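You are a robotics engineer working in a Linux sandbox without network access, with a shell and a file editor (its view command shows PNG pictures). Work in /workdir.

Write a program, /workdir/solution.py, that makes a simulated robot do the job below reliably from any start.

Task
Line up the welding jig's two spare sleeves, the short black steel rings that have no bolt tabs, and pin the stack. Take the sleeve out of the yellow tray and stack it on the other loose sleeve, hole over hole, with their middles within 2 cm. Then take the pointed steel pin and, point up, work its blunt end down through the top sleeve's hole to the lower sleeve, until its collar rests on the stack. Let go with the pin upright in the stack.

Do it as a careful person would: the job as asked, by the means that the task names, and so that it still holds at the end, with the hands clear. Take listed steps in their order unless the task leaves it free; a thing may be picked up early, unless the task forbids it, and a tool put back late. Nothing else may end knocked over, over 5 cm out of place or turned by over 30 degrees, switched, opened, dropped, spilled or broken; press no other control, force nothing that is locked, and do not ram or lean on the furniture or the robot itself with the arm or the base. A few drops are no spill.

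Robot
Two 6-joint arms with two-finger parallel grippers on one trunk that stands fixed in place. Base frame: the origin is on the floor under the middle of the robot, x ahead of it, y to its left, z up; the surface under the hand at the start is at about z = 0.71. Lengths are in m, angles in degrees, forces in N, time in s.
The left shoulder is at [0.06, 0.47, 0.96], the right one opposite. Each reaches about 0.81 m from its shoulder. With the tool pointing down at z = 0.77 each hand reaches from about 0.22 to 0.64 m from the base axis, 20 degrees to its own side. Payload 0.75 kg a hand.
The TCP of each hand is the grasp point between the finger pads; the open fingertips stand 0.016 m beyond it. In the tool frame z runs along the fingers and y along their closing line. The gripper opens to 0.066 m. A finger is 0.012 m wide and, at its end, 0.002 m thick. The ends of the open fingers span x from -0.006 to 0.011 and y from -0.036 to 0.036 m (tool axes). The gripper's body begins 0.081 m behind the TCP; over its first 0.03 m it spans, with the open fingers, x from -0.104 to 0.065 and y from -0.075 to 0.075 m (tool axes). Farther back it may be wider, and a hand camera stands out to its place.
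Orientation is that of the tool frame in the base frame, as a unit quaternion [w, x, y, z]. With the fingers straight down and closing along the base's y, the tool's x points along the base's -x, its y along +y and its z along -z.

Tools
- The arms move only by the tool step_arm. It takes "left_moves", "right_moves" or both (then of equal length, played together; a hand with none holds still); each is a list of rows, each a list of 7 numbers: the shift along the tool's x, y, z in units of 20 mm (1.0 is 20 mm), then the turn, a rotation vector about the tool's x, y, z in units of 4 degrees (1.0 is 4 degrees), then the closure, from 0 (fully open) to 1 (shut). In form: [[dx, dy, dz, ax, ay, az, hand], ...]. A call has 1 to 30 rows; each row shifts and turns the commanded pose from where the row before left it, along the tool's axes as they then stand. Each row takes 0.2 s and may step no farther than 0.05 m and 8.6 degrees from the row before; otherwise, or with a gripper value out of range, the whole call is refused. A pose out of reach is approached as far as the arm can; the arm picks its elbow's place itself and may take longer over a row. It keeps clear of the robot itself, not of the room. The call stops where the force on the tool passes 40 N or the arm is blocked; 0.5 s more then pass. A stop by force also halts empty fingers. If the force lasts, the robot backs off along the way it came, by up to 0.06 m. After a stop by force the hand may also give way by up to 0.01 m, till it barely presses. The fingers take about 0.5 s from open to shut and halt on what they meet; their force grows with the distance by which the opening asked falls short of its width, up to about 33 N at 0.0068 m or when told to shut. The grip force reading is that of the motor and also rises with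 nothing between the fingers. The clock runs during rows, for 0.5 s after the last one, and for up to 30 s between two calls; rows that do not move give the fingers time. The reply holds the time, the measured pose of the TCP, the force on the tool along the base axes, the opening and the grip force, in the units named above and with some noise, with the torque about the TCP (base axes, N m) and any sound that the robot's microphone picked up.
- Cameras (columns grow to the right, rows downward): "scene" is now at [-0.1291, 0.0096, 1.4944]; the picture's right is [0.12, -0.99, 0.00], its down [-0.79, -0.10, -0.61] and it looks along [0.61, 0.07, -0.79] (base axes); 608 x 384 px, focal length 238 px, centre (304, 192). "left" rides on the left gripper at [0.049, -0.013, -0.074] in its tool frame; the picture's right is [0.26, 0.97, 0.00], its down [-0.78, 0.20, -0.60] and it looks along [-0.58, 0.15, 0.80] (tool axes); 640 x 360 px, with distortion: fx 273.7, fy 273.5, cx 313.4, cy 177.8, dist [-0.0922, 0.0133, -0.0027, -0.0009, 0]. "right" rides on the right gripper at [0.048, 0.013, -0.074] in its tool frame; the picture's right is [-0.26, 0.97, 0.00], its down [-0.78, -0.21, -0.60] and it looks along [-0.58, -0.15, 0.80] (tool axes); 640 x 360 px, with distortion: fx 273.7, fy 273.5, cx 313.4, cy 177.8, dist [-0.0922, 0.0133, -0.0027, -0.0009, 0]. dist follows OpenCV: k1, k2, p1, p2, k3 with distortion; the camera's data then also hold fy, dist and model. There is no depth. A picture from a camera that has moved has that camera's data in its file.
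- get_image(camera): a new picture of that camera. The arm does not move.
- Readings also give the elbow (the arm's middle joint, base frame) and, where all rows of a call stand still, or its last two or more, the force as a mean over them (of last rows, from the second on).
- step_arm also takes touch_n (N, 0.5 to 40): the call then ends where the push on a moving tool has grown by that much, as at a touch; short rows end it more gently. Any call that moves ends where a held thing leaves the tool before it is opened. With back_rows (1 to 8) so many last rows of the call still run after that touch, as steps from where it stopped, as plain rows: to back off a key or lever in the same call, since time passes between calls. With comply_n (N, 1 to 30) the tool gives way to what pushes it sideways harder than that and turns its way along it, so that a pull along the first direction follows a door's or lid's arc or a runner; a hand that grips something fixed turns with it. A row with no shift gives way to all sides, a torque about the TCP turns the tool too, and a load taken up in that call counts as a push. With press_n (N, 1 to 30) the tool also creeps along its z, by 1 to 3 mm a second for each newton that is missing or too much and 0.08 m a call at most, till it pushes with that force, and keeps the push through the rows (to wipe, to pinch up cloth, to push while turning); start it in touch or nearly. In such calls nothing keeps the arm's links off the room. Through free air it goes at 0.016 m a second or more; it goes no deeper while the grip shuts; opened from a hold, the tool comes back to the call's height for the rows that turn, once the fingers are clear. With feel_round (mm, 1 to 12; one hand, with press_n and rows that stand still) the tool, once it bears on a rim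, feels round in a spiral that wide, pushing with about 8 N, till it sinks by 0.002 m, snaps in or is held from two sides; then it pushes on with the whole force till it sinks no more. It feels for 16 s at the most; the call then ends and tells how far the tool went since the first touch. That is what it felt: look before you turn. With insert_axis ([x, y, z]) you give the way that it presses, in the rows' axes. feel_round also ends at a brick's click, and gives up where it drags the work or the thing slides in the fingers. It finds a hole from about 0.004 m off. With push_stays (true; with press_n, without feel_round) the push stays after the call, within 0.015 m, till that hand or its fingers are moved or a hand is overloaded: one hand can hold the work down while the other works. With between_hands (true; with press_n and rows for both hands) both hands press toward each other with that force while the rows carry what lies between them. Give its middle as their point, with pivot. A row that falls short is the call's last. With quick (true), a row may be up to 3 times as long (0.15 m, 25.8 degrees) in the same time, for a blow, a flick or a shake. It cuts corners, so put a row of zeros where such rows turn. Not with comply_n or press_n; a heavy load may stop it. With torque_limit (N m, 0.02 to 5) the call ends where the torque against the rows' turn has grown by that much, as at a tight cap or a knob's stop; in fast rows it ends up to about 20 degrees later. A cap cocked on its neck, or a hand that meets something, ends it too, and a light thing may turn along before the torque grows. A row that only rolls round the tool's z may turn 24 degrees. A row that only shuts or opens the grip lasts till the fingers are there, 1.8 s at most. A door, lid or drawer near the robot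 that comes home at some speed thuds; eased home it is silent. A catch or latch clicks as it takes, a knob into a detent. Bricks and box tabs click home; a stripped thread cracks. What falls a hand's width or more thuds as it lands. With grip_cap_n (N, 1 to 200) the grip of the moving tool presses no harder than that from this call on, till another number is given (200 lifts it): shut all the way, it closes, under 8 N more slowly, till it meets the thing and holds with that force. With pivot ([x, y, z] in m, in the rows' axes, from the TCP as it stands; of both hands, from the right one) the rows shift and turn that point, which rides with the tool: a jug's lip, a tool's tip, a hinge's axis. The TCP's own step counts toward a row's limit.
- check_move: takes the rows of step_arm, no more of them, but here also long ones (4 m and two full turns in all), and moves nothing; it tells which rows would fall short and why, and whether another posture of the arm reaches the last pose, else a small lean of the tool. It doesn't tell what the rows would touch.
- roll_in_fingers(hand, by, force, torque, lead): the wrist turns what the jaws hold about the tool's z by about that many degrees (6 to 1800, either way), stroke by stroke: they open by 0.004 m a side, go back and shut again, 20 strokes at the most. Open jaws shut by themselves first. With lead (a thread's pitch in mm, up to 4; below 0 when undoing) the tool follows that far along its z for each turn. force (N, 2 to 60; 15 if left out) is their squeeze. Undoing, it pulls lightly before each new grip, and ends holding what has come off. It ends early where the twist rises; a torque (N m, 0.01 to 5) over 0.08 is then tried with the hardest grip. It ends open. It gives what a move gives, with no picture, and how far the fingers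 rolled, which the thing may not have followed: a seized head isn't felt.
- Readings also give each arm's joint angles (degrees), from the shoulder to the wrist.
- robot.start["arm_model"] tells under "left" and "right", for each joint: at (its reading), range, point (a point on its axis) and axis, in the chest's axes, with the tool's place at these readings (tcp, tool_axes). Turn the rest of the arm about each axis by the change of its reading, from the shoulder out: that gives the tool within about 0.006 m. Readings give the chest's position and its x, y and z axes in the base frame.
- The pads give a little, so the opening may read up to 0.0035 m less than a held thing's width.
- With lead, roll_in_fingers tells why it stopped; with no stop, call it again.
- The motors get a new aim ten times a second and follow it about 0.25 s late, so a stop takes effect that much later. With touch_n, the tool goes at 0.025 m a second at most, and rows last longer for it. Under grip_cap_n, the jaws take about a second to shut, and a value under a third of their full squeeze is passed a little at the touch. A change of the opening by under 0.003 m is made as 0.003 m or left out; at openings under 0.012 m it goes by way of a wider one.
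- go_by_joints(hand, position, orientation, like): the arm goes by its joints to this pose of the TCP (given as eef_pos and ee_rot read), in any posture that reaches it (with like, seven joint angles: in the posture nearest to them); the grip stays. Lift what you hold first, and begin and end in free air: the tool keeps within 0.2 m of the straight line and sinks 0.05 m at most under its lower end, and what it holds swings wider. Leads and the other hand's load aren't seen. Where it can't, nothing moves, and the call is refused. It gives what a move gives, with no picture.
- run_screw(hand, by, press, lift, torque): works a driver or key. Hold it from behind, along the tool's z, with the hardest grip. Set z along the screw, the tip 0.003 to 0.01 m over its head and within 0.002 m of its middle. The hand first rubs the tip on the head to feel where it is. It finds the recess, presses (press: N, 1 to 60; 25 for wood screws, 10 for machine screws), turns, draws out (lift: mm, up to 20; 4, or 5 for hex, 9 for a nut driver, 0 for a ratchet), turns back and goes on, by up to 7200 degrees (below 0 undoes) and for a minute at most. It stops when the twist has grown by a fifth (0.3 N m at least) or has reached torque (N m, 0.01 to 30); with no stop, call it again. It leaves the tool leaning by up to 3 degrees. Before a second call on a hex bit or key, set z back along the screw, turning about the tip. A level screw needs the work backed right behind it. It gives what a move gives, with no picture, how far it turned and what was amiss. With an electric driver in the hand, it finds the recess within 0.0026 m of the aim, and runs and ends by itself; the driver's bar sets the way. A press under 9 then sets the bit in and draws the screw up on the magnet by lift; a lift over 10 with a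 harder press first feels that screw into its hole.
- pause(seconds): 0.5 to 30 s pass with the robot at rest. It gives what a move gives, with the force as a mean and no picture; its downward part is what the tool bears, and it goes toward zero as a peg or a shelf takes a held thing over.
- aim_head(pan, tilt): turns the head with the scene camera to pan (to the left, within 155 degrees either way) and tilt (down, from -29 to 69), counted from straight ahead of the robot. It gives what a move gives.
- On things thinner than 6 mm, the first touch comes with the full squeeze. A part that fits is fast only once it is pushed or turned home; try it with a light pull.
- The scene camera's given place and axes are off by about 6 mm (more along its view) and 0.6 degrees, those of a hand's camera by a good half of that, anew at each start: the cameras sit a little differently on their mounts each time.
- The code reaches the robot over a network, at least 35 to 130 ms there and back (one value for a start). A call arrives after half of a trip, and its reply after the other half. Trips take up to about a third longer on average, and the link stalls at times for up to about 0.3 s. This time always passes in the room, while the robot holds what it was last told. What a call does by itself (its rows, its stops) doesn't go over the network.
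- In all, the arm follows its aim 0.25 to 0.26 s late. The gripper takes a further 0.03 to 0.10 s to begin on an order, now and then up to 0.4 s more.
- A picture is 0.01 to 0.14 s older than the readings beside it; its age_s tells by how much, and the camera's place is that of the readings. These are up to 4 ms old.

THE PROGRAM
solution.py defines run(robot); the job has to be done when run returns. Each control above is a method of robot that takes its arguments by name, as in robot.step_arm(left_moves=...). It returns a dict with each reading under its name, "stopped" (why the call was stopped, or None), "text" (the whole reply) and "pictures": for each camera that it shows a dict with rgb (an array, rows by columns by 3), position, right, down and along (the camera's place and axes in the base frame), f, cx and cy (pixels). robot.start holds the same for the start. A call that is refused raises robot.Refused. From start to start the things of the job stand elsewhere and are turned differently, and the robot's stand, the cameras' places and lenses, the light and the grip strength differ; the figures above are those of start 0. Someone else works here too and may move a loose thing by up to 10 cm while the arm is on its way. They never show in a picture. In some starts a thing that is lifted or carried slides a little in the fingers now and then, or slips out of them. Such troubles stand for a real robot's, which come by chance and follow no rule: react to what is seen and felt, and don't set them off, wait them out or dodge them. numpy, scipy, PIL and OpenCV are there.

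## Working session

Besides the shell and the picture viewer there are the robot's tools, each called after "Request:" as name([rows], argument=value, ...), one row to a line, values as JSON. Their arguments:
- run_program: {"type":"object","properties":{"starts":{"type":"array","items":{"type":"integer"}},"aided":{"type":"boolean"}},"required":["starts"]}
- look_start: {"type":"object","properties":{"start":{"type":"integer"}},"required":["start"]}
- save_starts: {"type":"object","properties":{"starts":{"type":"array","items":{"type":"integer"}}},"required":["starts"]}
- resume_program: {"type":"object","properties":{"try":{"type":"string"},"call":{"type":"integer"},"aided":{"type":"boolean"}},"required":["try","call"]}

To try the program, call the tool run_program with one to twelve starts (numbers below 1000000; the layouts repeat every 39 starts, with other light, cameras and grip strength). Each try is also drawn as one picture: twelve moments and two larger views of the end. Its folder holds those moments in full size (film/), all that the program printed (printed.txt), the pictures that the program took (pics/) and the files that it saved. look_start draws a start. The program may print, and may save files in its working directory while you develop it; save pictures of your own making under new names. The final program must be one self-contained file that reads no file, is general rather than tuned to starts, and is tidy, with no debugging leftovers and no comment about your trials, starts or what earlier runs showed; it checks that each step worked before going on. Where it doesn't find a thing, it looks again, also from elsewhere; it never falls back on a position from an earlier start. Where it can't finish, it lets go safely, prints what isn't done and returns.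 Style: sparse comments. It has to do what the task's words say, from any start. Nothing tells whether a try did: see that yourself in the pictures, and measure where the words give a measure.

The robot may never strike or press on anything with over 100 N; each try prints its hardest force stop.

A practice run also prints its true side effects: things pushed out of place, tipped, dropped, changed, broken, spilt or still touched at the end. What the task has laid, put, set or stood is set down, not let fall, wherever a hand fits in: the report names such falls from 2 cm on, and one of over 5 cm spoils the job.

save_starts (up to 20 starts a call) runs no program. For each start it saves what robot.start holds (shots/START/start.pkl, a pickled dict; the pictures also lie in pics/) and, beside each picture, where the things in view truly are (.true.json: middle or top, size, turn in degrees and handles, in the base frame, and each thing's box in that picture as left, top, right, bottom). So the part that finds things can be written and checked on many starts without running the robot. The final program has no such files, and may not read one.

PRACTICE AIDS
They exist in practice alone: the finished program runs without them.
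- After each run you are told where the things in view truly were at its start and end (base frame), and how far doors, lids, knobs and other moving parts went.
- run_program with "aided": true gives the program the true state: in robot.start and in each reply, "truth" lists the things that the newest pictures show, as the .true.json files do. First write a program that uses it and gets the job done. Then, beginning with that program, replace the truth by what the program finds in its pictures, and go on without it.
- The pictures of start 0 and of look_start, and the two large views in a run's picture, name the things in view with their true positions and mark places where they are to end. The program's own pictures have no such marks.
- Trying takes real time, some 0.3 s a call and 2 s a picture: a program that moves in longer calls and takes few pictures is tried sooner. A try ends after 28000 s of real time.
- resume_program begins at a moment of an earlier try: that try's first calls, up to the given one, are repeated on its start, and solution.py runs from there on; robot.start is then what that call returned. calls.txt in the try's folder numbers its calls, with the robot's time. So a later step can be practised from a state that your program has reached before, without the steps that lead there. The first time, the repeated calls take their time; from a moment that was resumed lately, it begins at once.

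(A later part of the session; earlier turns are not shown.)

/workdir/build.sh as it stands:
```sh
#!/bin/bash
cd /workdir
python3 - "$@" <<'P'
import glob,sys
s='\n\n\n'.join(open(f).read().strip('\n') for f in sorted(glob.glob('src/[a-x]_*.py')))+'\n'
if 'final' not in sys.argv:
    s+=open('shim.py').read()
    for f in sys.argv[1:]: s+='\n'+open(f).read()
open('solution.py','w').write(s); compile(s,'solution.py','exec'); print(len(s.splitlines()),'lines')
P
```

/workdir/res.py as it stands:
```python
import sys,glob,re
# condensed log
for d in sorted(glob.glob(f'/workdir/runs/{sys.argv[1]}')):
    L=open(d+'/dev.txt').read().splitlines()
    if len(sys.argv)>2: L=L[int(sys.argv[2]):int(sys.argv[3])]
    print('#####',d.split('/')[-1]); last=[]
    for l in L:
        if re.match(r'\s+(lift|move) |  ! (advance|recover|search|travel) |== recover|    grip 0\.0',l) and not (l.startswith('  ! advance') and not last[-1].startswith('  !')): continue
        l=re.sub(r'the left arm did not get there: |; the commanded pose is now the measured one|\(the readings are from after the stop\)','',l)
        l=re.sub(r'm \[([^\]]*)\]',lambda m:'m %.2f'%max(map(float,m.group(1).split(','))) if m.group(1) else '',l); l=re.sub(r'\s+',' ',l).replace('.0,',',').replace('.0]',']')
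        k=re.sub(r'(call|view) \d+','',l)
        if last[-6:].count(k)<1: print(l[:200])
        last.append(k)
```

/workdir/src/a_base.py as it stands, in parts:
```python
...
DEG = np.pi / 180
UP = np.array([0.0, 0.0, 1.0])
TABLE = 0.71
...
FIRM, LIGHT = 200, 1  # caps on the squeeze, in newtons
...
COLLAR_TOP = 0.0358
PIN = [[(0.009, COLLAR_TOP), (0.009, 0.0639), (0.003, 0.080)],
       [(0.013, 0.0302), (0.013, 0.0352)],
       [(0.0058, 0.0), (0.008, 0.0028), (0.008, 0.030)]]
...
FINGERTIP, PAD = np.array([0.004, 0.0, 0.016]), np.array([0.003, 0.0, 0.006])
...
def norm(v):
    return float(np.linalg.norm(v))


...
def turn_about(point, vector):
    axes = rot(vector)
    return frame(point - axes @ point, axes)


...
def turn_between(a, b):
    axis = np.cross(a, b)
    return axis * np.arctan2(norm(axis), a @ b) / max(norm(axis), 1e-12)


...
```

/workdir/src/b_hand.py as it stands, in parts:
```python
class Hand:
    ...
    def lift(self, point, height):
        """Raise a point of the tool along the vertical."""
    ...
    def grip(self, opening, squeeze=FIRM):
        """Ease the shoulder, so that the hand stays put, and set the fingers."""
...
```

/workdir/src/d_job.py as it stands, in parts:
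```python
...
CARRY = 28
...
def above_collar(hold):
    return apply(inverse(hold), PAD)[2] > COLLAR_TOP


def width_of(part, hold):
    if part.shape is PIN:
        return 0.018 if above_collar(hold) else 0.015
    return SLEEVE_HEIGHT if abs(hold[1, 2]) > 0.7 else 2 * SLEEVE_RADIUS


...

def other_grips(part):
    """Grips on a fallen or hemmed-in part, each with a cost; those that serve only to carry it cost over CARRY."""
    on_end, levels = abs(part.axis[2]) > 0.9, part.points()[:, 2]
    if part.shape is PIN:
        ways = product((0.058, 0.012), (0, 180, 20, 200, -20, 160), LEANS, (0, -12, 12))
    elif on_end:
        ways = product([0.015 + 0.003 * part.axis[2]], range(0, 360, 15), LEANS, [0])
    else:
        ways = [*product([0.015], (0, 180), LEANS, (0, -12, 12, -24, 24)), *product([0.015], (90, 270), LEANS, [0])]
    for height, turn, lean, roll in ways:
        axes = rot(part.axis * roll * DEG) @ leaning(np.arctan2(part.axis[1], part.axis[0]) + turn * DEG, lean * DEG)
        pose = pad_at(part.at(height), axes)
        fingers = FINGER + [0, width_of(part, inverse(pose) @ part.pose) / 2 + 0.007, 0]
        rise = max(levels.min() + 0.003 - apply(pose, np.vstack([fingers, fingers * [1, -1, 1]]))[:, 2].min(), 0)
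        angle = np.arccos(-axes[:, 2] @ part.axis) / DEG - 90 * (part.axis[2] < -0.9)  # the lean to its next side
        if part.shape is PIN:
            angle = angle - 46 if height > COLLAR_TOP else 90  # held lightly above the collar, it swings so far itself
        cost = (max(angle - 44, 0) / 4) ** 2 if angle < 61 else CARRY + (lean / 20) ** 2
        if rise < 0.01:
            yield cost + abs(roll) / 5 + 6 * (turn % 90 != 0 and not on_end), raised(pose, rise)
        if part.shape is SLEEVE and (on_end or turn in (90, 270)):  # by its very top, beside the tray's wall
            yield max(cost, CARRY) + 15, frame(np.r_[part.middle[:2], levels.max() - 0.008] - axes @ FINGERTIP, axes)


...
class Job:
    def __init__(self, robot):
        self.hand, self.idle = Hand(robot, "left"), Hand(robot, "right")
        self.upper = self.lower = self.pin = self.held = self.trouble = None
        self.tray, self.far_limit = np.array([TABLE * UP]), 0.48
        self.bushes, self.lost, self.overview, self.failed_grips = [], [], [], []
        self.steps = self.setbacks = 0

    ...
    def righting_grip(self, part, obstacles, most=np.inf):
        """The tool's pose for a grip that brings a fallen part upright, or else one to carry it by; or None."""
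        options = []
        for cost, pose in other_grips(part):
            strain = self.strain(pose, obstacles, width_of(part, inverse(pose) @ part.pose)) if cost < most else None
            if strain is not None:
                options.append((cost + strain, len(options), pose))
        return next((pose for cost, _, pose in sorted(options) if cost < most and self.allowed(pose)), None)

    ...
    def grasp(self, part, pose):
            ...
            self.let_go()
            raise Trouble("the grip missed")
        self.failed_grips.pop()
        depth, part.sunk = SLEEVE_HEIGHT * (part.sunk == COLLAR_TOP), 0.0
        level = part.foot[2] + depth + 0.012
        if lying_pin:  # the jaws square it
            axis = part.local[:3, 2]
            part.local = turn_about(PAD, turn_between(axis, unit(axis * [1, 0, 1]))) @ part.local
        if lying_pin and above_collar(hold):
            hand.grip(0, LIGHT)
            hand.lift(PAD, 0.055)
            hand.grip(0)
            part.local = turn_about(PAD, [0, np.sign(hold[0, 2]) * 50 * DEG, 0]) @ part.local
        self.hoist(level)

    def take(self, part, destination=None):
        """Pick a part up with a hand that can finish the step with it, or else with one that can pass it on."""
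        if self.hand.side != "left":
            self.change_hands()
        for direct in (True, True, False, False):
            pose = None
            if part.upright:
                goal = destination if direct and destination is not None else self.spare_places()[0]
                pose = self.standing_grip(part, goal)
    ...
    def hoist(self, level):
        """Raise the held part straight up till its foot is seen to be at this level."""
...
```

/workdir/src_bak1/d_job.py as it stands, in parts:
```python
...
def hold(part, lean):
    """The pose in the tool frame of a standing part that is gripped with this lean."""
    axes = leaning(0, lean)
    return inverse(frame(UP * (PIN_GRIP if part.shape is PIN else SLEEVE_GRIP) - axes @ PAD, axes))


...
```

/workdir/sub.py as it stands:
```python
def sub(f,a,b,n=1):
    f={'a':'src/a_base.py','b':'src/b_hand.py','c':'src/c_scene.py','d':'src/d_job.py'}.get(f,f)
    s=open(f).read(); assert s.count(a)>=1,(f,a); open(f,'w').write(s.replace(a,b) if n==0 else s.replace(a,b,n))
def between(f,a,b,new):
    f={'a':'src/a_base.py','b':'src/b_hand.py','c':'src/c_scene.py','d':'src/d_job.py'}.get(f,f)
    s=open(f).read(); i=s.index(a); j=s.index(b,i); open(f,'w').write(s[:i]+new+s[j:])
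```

Request:
run_program(starts=[195,196,198,199,200,202,203,204,205,206,207,208])

```text
start 195: the program ran to its end; ended at 260 s after 242 calls; force stops 0; side effects: none; picture: runs/044_start195/film.png
truly, at the start (base frame, m): spare bush middle [0.33, 0.23, 0.729], turned -90.0 degrees; spare bush middle [0.345, -0.086, 0.725], turned -35.0 degrees; locating pin middle [0.53, 0.18, 0.75], turned -90.0 degrees; pin tray middle [0.35, 0.23, 0.727], turned -90.0 degrees; gusset bracket middle [0.65, 0.2, 0.728], turned -78.0 degrees; shim middle [0.5, -0.215, 0.711], turned -65.0 degrees
truly, at the end (base frame, m): spare bush middle [0.344, -0.086, 0.755], turned 117.0 degrees; spare bush middle [0.345, -0.086, 0.725], turned -35.0 degrees; locating pin middle [0.344, -0.086, 0.78], turned -126.0 degrees; shim middle [0.5, -0.215, 0.711], turned -65.0 degrees; pin tray middle [0.35, 0.23, 0.727], turned -90.0 degrees; shim middle [0.61, -0.275, 0.712], turned -125.0 degrees; gusset bracket middle [0.65, 0.2, 0.728], turned -78.0 degrees
advance: the left arm did not get there: stopped in row 4 (left hand): the held thing left the tool; the commanded pose is now the measured one
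Done: the sleeves are stacked and pinned.

start 196: the program ran to its end; ended at 190 s after 173 calls; force stops 0; side effects: none; picture: runs/044_start196/film.png
truly, at the start (base frame, m): spare bush middle [0.33, 0.23, 0.729], turned -90.0 degrees; spare bush middle [0.498, 0.009, 0.725], turned -25.0 degrees; locating pin middle [0.53, 0.18, 0.75], turned -90.0 degrees; pin tray middle [0.35, 0.23, 0.727], turned -90.0 degrees; shim middle [0.5, -0.215, 0.711], turned -65.0 degrees; gusset bracket middle [0.65, 0.2, 0.728], turned -78.0 degrees; gusset bracket middle [0.55, 0.74, 0.758], turned -90.0 degrees
truly, at the end (base frame, m): spare bush middle [0.498, 0.009, 0.755], turned -43.0 degrees; spare bush middle [0.498, 0.009, 0.725], turned -25.0 degrees; locating pin middle [0.497, 0.009, 0.78], turned -106.0 degrees; shim middle [0.5, -0.215, 0.711], turned -65.0 degrees; pin tray middle [0.35, 0.23, 0.727], turned -90.0 degrees; gusset bracket middle [0.65, 0.2, 0.728], turned -78.0 degrees; shim middle [0.61, -0.275, 0.712], turned -125.0 degrees; front right hand clamp middle [0.773, -0.069, 1.195], turned to -0.0 degrees (shut 0.0, open 75.0)
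truly, parts that move: front right hand clamp turns from 0 (shut) to 75 (open) degrees: -0 at the start, -0 to -0 on the way, -0 at the end
Done: the sleeves are stacked and pinned.

start 198: the program ran to its end; ended at 183 s after 178 calls; force stops 0; side effects: none; picture: runs/044_start198/film.png
truly, at the start (base frame, m): spare bush middle [0.28, 0.18, 0.729], turned -90.0 degrees; spare bush middle [0.379, 0.036, 0.725], turned 108.0 degrees; locating pin middle [0.48, 0.13, 0.75], turned -90.0 degrees; pin tray middle [0.3, 0.18, 0.727], turned -90.0 degrees; shim middle [0.45, -0.265, 0.711], turned -65.0 degrees; gusset bracket middle [0.6, 0.15, 0.728], turned -78.0 degrees; gusset bracket middle [0.5, 0.69, 0.758], turned -90.0 degrees; shim middle [0.56, -0.325, 0.712], turned -125.0 degrees
truly, at the end (base frame, m): spare bush middle [0.378, 0.037, 0.755], turned -56.0 degrees; spare bush middle [0.379, 0.036, 0.725], turned 108.0 degrees; locating pin middle [0.378, 0.038, 0.78], turned -100.0 degrees; pin tray middle [0.3, 0.18, 0.727], turned -90.0 degrees; gusset bracket middle [0.6, 0.15, 0.728], turned -78.0 degrees; shim middle [0.45, -0.265, 0.711], turned -65.0 degrees; shim middle [0.56, -0.325, 0.712], turned -125.0 degrees
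Done: the sleeves are stacked and pinned.

start 199: the program ran to its end; ended at 178 s after 167 calls; force stops 0; side effects: none; picture: runs/044_start199/film.png
truly, at the start (base frame, m): spare bush middle [0.28, 0.18, 0.729], turned -90.0 degrees; spare bush middle [0.294, -0.003, 0.725], turned -58.0 degrees; locating pin middle [0.48, 0.13, 0.75], turned -90.0 degrees; pin tray middle [0.3, 0.18, 0.727], turned -90.0 degrees; gusset bracket middle [0.6, 0.15, 0.728], turned -78.0 degrees; shim middle [0.45, -0.265, 0.711], turned -65.0 degrees; shim middle [0.56, -0.325, 0.712], turned -125.0 degrees
truly, at the end (base frame, m): spare bush middle [0.294, -0.005, 0.755], turned -63.0 degrees; spare bush middle [0.294, -0.003, 0.725], turned -58.0 degrees; locating pin middle [0.294, -0.004, 0.78], turned -110.0 degrees; pin tray middle [0.3, 0.18, 0.727], turned -90.0 degrees; shim middle [0.45, -0.265, 0.711], turned -65.0 degrees; gusset bracket middle [0.6, 0.15, 0.728], turned -78.0 degrees; shim middle [0.56, -0.325, 0.712], turned -125.0 degrees
Done: the sleeves are stacked and pinned.

start 200: the program ran to its end; ended at 175 s after 156 calls; force stops 0; side effects: none; picture: runs/044_start200/film.png
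truly, at the start (base frame, m): spare bush middle [0.28, 0.23, 0.729], turned -90.0 degrees; spare bush middle [0.423, -0.058, 0.725], turned -35.0 degrees; locating pin middle [0.48, 0.18, 0.75], turned -90.0 degrees; shim middle [0.45, -0.215, 0.711], turned -65.0 degrees; gusset bracket middle [0.6, 0.2, 0.728], turned -78.0 degrees; pin tray middle [0.3, 0.23, 0.727], turned -90.0 degrees; shim middle [0.56, -0.275, 0.712], turned -125.0 degrees; front right hand clamp middle [0.723, -0.069, 1.195], turned to -0.0 degrees (shut 0.0, open 75.0)
truly, at the end (base frame, m): spare bush middle [0.422, -0.059, 0.755], turned -35.0 degrees; spare bush middle [0.423, -0.058, 0.725], turned -35.0 degrees; locating pin middle [0.422, -0.059, 0.78], turned -138.0 degrees; shim middle [0.45, -0.215, 0.711], turned -65.0 degrees; shim middle [0.56, -0.275, 0.712], turned -125.0 degrees; pin tray middle [0.3, 0.23, 0.727], turned -90.0 degrees; gusset bracket middle [0.6, 0.2, 0.728], turned -78.0 degrees; front right hand clamp middle [0.723, -0.069, 1.195], turned to -0.0 degrees (shut 0.0, open 75.0)
truly, parts that move: front right hand clamp turns from 0 (shut) to 75 (open) degrees: -0 at the start, -0 to -0 on the way, -0 at the end
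Done: the sleeves are stacked and pinned.

start 202: the program ran to its end; ended at 235 s after 220 calls; force stops 0; side effects: none; picture: runs/044_start202/film.png
truly, at the start (base frame, m): spare bush middle [0.33, 0.23, 0.729], turned -90.0 degrees; spare bush middle [0.481, -0.022, 0.725], turned -132.0 degrees; locating pin middle [0.53, 0.18, 0.75], turned -90.0 degrees; pin tray middle [0.35, 0.23, 0.727], turned -90.0 degrees; shim middle [0.5, -0.215, 0.711], turned -65.0 degrees; gusset bracket middle [0.65, 0.2, 0.728], turned -78.0 degrees; shim middle [0.61, -0.275, 0.712], turned -125.0 degrees
truly, at the end (base frame, m): spare bush middle [0.48, -0.022, 0.755], turned -49.0 degrees; spare bush middle [0.481, -0.022, 0.725], turned -132.0 degrees; locating pin middle [0.48, -0.021, 0.78], turned -113.0 degrees; shim middle [0.5, -0.215, 0.711], turned -65.0 degrees; pin tray middle [0.35, 0.23, 0.727], turned -90.0 degrees; gusset bracket middle [0.65, 0.2, 0.728], turned -78.0 degrees; shim middle [0.61, -0.275, 0.712], turned -125.0 degrees; front right hand clamp middle [0.773, -0.069, 1.195], turned to -0.0 degrees (shut 0.0, open 75.0)
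truly, parts that move: front right hand clamp turns from 0 (shut) to 75 (open) degrees: -0 at the start, -0 to -0 on the way, -0 at the end
advance: the left arm did not get there: stopped in row 1 (left hand): the held thing left the tool; the commanded pose is now the measured one
Done: the sleeves are stacked and pinned.

start 203: the program ran to its end; ended at 217 s after 194 calls; force stops 0; side effects: none; picture: runs/044_start203/film.png
truly, at the start (base frame, m): spare bush middle [0.28, 0.18, 0.729], turned -90.0 degrees; spare bush middle [0.295, -0.057, 0.725], turned -23.0 degrees; locating pin middle [0.48, 0.13, 0.75], turned -90.0 degrees; shim middle [0.45, -0.265, 0.711], turned -65.0 degrees; pin tray middle [0.3, 0.18, 0.727], turned -90.0 degrees; shim middle [0.56, -0.325, 0.712], turned -125.0 degrees; gusset bracket middle [0.6, 0.15, 0.728], turned -78.0 degrees; front right hand clamp middle [0.723, -0.118, 1.195], turned to -0.0 degrees (shut 0.0, open 75.0)
truly, at the end (base frame, m): spare bush middle [0.294, -0.059, 0.755], turned -70.0 degrees; spare bush middle [0.295, -0.057, 0.725], turned -23.0 degrees; locating pin middle [0.294, -0.059, 0.78], turned -115.0 degrees; pin tray middle [0.3, 0.18, 0.727], turned -90.0 degrees; shim middle [0.45, -0.265, 0.711], turned -65.0 degrees; shim middle [0.56, -0.325, 0.712], turned -125.0 degrees
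truly, parts that move: front right hand clamp turns from 0 (shut) to 75 (open) degrees: -0 at the start, -0 to -0 on the way, -0 at the end
Done: the sleeves are stacked and pinned.

start 204: the program ran to its end; ended at 178 s after 165 calls; force stops 0; side effects: none; picture: runs/044_start204/film.png
truly, at the start (base frame, m): spare bush middle [0.38, 0.28, 0.729], turned -90.0 degrees; spare bush middle [0.432, -0.01, 0.725], turned 140.0 degrees; locating pin middle [0.58, 0.23, 0.75], turned -90.0 degrees; pin tray middle [0.4, 0.28, 0.727], turned -90.0 degrees; shim middle [0.55, -0.165, 0.711], turned -65.0 degrees; gusset bracket middle [0.7, 0.25, 0.728], turned -78.0 degrees
truly, at the end (base frame, m): spare bush middle [0.432, -0.011, 0.755], turned -144.0 degrees; spare bush middle [0.432, -0.01, 0.725], turned 140.0 degrees; locating pin middle [0.431, -0.011, 0.78], turned -117.0 degrees; shim middle [0.55, -0.165, 0.711], turned -65.0 degrees; pin tray middle [0.4, 0.28, 0.727], turned -90.0 degrees; shim middle [0.66, -0.225, 0.712], turned -125.0 degrees; gusset bracket middle [0.7, 0.25, 0.728], turned -78.0 degrees
Done: the sleeves are stacked and pinned.

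start 205: the program ran to its end; ended at 188 s after 178 calls; force stops 0; side effects: none; picture: runs/044_start205/film.png
truly, at the start (base frame, m): spare bush middle [0.23, 0.18, 0.729], turned -90.0 degrees; spare bush middle [0.333, -0.088, 0.725], turned 24.0 degrees; locating pin middle [0.43, 0.13, 0.75], turned -90.0 degrees; pin tray middle [0.25, 0.18, 0.727], turned -90.0 degrees; gusset bracket middle [0.55, 0.15, 0.728], turned -78.0 degrees; shim middle [0.4, -0.265, 0.711], turned -65.0 degrees; front right hand clamp middle [0.673, -0.118, 1.195], turned to -0.0 degrees (shut 0.0, open 75.0); shim middle [0.51, -0.325, 0.712], turned -125.0 degrees
truly, at the end (base frame, m): spare bush middle [0.333, -0.088, 0.755], turned -10.0 degrees; spare bush middle [0.333, -0.088, 0.725], turned 24.0 degrees; locating pin middle [0.333, -0.088, 0.78], turned -105.0 degrees; shim middle [0.4, -0.265, 0.711], turned -65.0 degrees; pin tray middle [0.25, 0.18, 0.727], turned -90.0 degrees; shim middle [0.51, -0.325, 0.712], turned -125.0 degrees; gusset bracket middle [0.55, 0.15, 0.728], turned -78.0 degrees
truly, parts that move: front right hand clamp turns from 0 (shut) to 75 (open) degrees: -0 at the start, -0 to -0 on the way, -0 at the end
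Done: the sleeves are stacked and pinned.

start 206: the program ran to its end; ended at 1163 s after 1487 calls; force stops 0; side effects: none; picture: runs/044_start206/film.png
truly, at the start (base frame, m): spare bush middle [0.23, 0.18, 0.729], turned -90.0 degrees; spare bush middle [0.344, -0.012, 0.725], turned -77.0 degrees; locating pin middle [0.43, 0.13, 0.75], turned -90.0 degrees; shim middle [0.4, -0.265, 0.711], turned -65.0 degrees; pin tray middle [0.25, 0.18, 0.727], turned -90.0 degrees; shim middle [0.51, -0.325, 0.712], turned -125.0 degrees; gusset bracket middle [0.55, 0.15, 0.728], turned -78.0 degrees; front right hand clamp middle [0.673, -0.119, 1.195], turned to -0.0 degrees (shut 0.0, open 75.0)
truly, at the end (base frame, m): spare bush middle [0.344, -0.013, 0.755], turned 5.0 degrees; spare bush middle [0.344, -0.012, 0.725], turned -77.0 degrees; locating pin middle [0.344, -0.013, 0.78], turned 128.0 degrees; pin tray middle [0.25, 0.18, 0.727], turned -90.0 degrees; gusset bracket middle [0.55, 0.15, 0.728], turned -78.0 degrees; shim middle [0.4, -0.265, 0.711], turned -65.0 degrees; shim middle [0.51, -0.325, 0.712], turned -125.0 degrees
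truly, parts that move: front right hand clamp turns from 0 (shut) to 75 (open) degrees: -0 at the start, -0 to -0 on the way, -0 at the end
advance: the left arm did not get there: stopped in row 5 (left hand): the held thing left the tool; the commanded pose is now the measured one
advance: the left arm did not get there: stopped in row 2 (left hand): the held thing left the tool; the commanded pose is now the measured one
advance: the left arm did not get there: stopped in row 1 (left hand): the held thing left the tool; the commanded pose is now the measured one
advance: the left arm did not get there: stopped in row 1 (left hand): the held thing left the tool; the commanded pose is now the measured one
Done: the sleeves are stacked and pinned.

start 207: the program ran to its end; ended at 172 s after 168 calls; force stops 0; side effects: none; picture: runs/044_start207/film.png
truly, at the start (base frame, m): spare bush middle [0.23, 0.18, 0.729], turned -90.0 degrees; spare bush middle [0.332, -0.025, 0.725], turned 84.0 degrees; locating pin middle [0.43, 0.13, 0.75], turned -90.0 degrees; pin tray middle [0.25, 0.18, 0.727], turned -90.0 degrees; gusset bracket middle [0.55, 0.15, 0.728], turned -78.0 degrees; shim middle [0.4, -0.265, 0.711], turned -65.0 degrees; front right hand clamp middle [0.673, -0.119, 1.195], turned to -0.0 degrees (shut 0.0, open 75.0); shim middle [0.51, -0.325, 0.712], turned -125.0 degrees; gusset bracket middle [0.45, 0.69, 0.758], turned -90.0 degrees
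truly, at the end (base frame, m): spare bush middle [0.33, -0.026, 0.755], turned 11.0 degrees; spare bush middle [0.332, -0.025, 0.725], turned 84.0 degrees; locating pin middle [0.33, -0.025, 0.78], turned -104.0 degrees; pin tray middle [0.25, 0.18, 0.727], turned -90.0 degrees; shim middle [0.4, -0.265, 0.711], turned -65.0 degrees; gusset bracket middle [0.55, 0.15, 0.728], turned -78.0 degrees; shim middle [0.51, -0.325, 0.712], turned -125.0 degrees
truly, parts that move: front right hand clamp turns from 0 (shut) to 75 (open) degrees: -0 at the start, -0 to -0 on the way, -0 at the end
Done: the sleeves are stacked and pinned.

start 208: the program ran to its end; ended at 297 s after 461 calls; force stops 0; side effects: none; picture: runs/044_start208/film.png
truly, at the start (base frame, m): spare bush middle [0.23, 0.13, 0.729], turned -90.0 degrees; spare bush middle [0.228, -0.082, 0.725], turned -116.0 degrees; locating pin middle [0.43, 0.08, 0.75], turned -90.0 degrees; pin tray middle [0.25, 0.13, 0.727], turned -90.0 degrees; shim middle [0.4, -0.315, 0.711], turned -65.0 degrees; gusset bracket middle [0.55, 0.1, 0.728], turned -78.0 degrees; shim middle [0.51, -0.375, 0.712], turned -125.0 degrees; front right hand clamp middle [0.673, -0.169, 1.195], turned to -0.0 degrees (shut 0.0, open 75.0)
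truly, at the end (base frame, m): spare bush middle [0.228, -0.081, 0.755], turned -92.0 degrees; spare bush middle [0.228, -0.082, 0.725], turned -116.0 degrees; locating pin middle [0.229, -0.082, 0.78], turned -110.0 degrees; pin tray middle [0.25, 0.13, 0.727], turned -90.0 degrees; shim middle [0.4, -0.315, 0.711], turned -65.0 degrees; shim middle [0.51, -0.375, 0.712], turned -125.0 degrees; gusset bracket middle [0.55, 0.1, 0.728], turned -78.0 degrees
truly, parts that move: front right hand clamp turns from 0 (shut) to 75 (open) degrees: -0 at the start, -0 to -0 on the way, -0 at the end
advance: the left arm did not get there: stopped in row 1 (left hand): the held thing left the tool; the commanded pose is now the measured one
Done: the sleeves are stacked and pinned.
```

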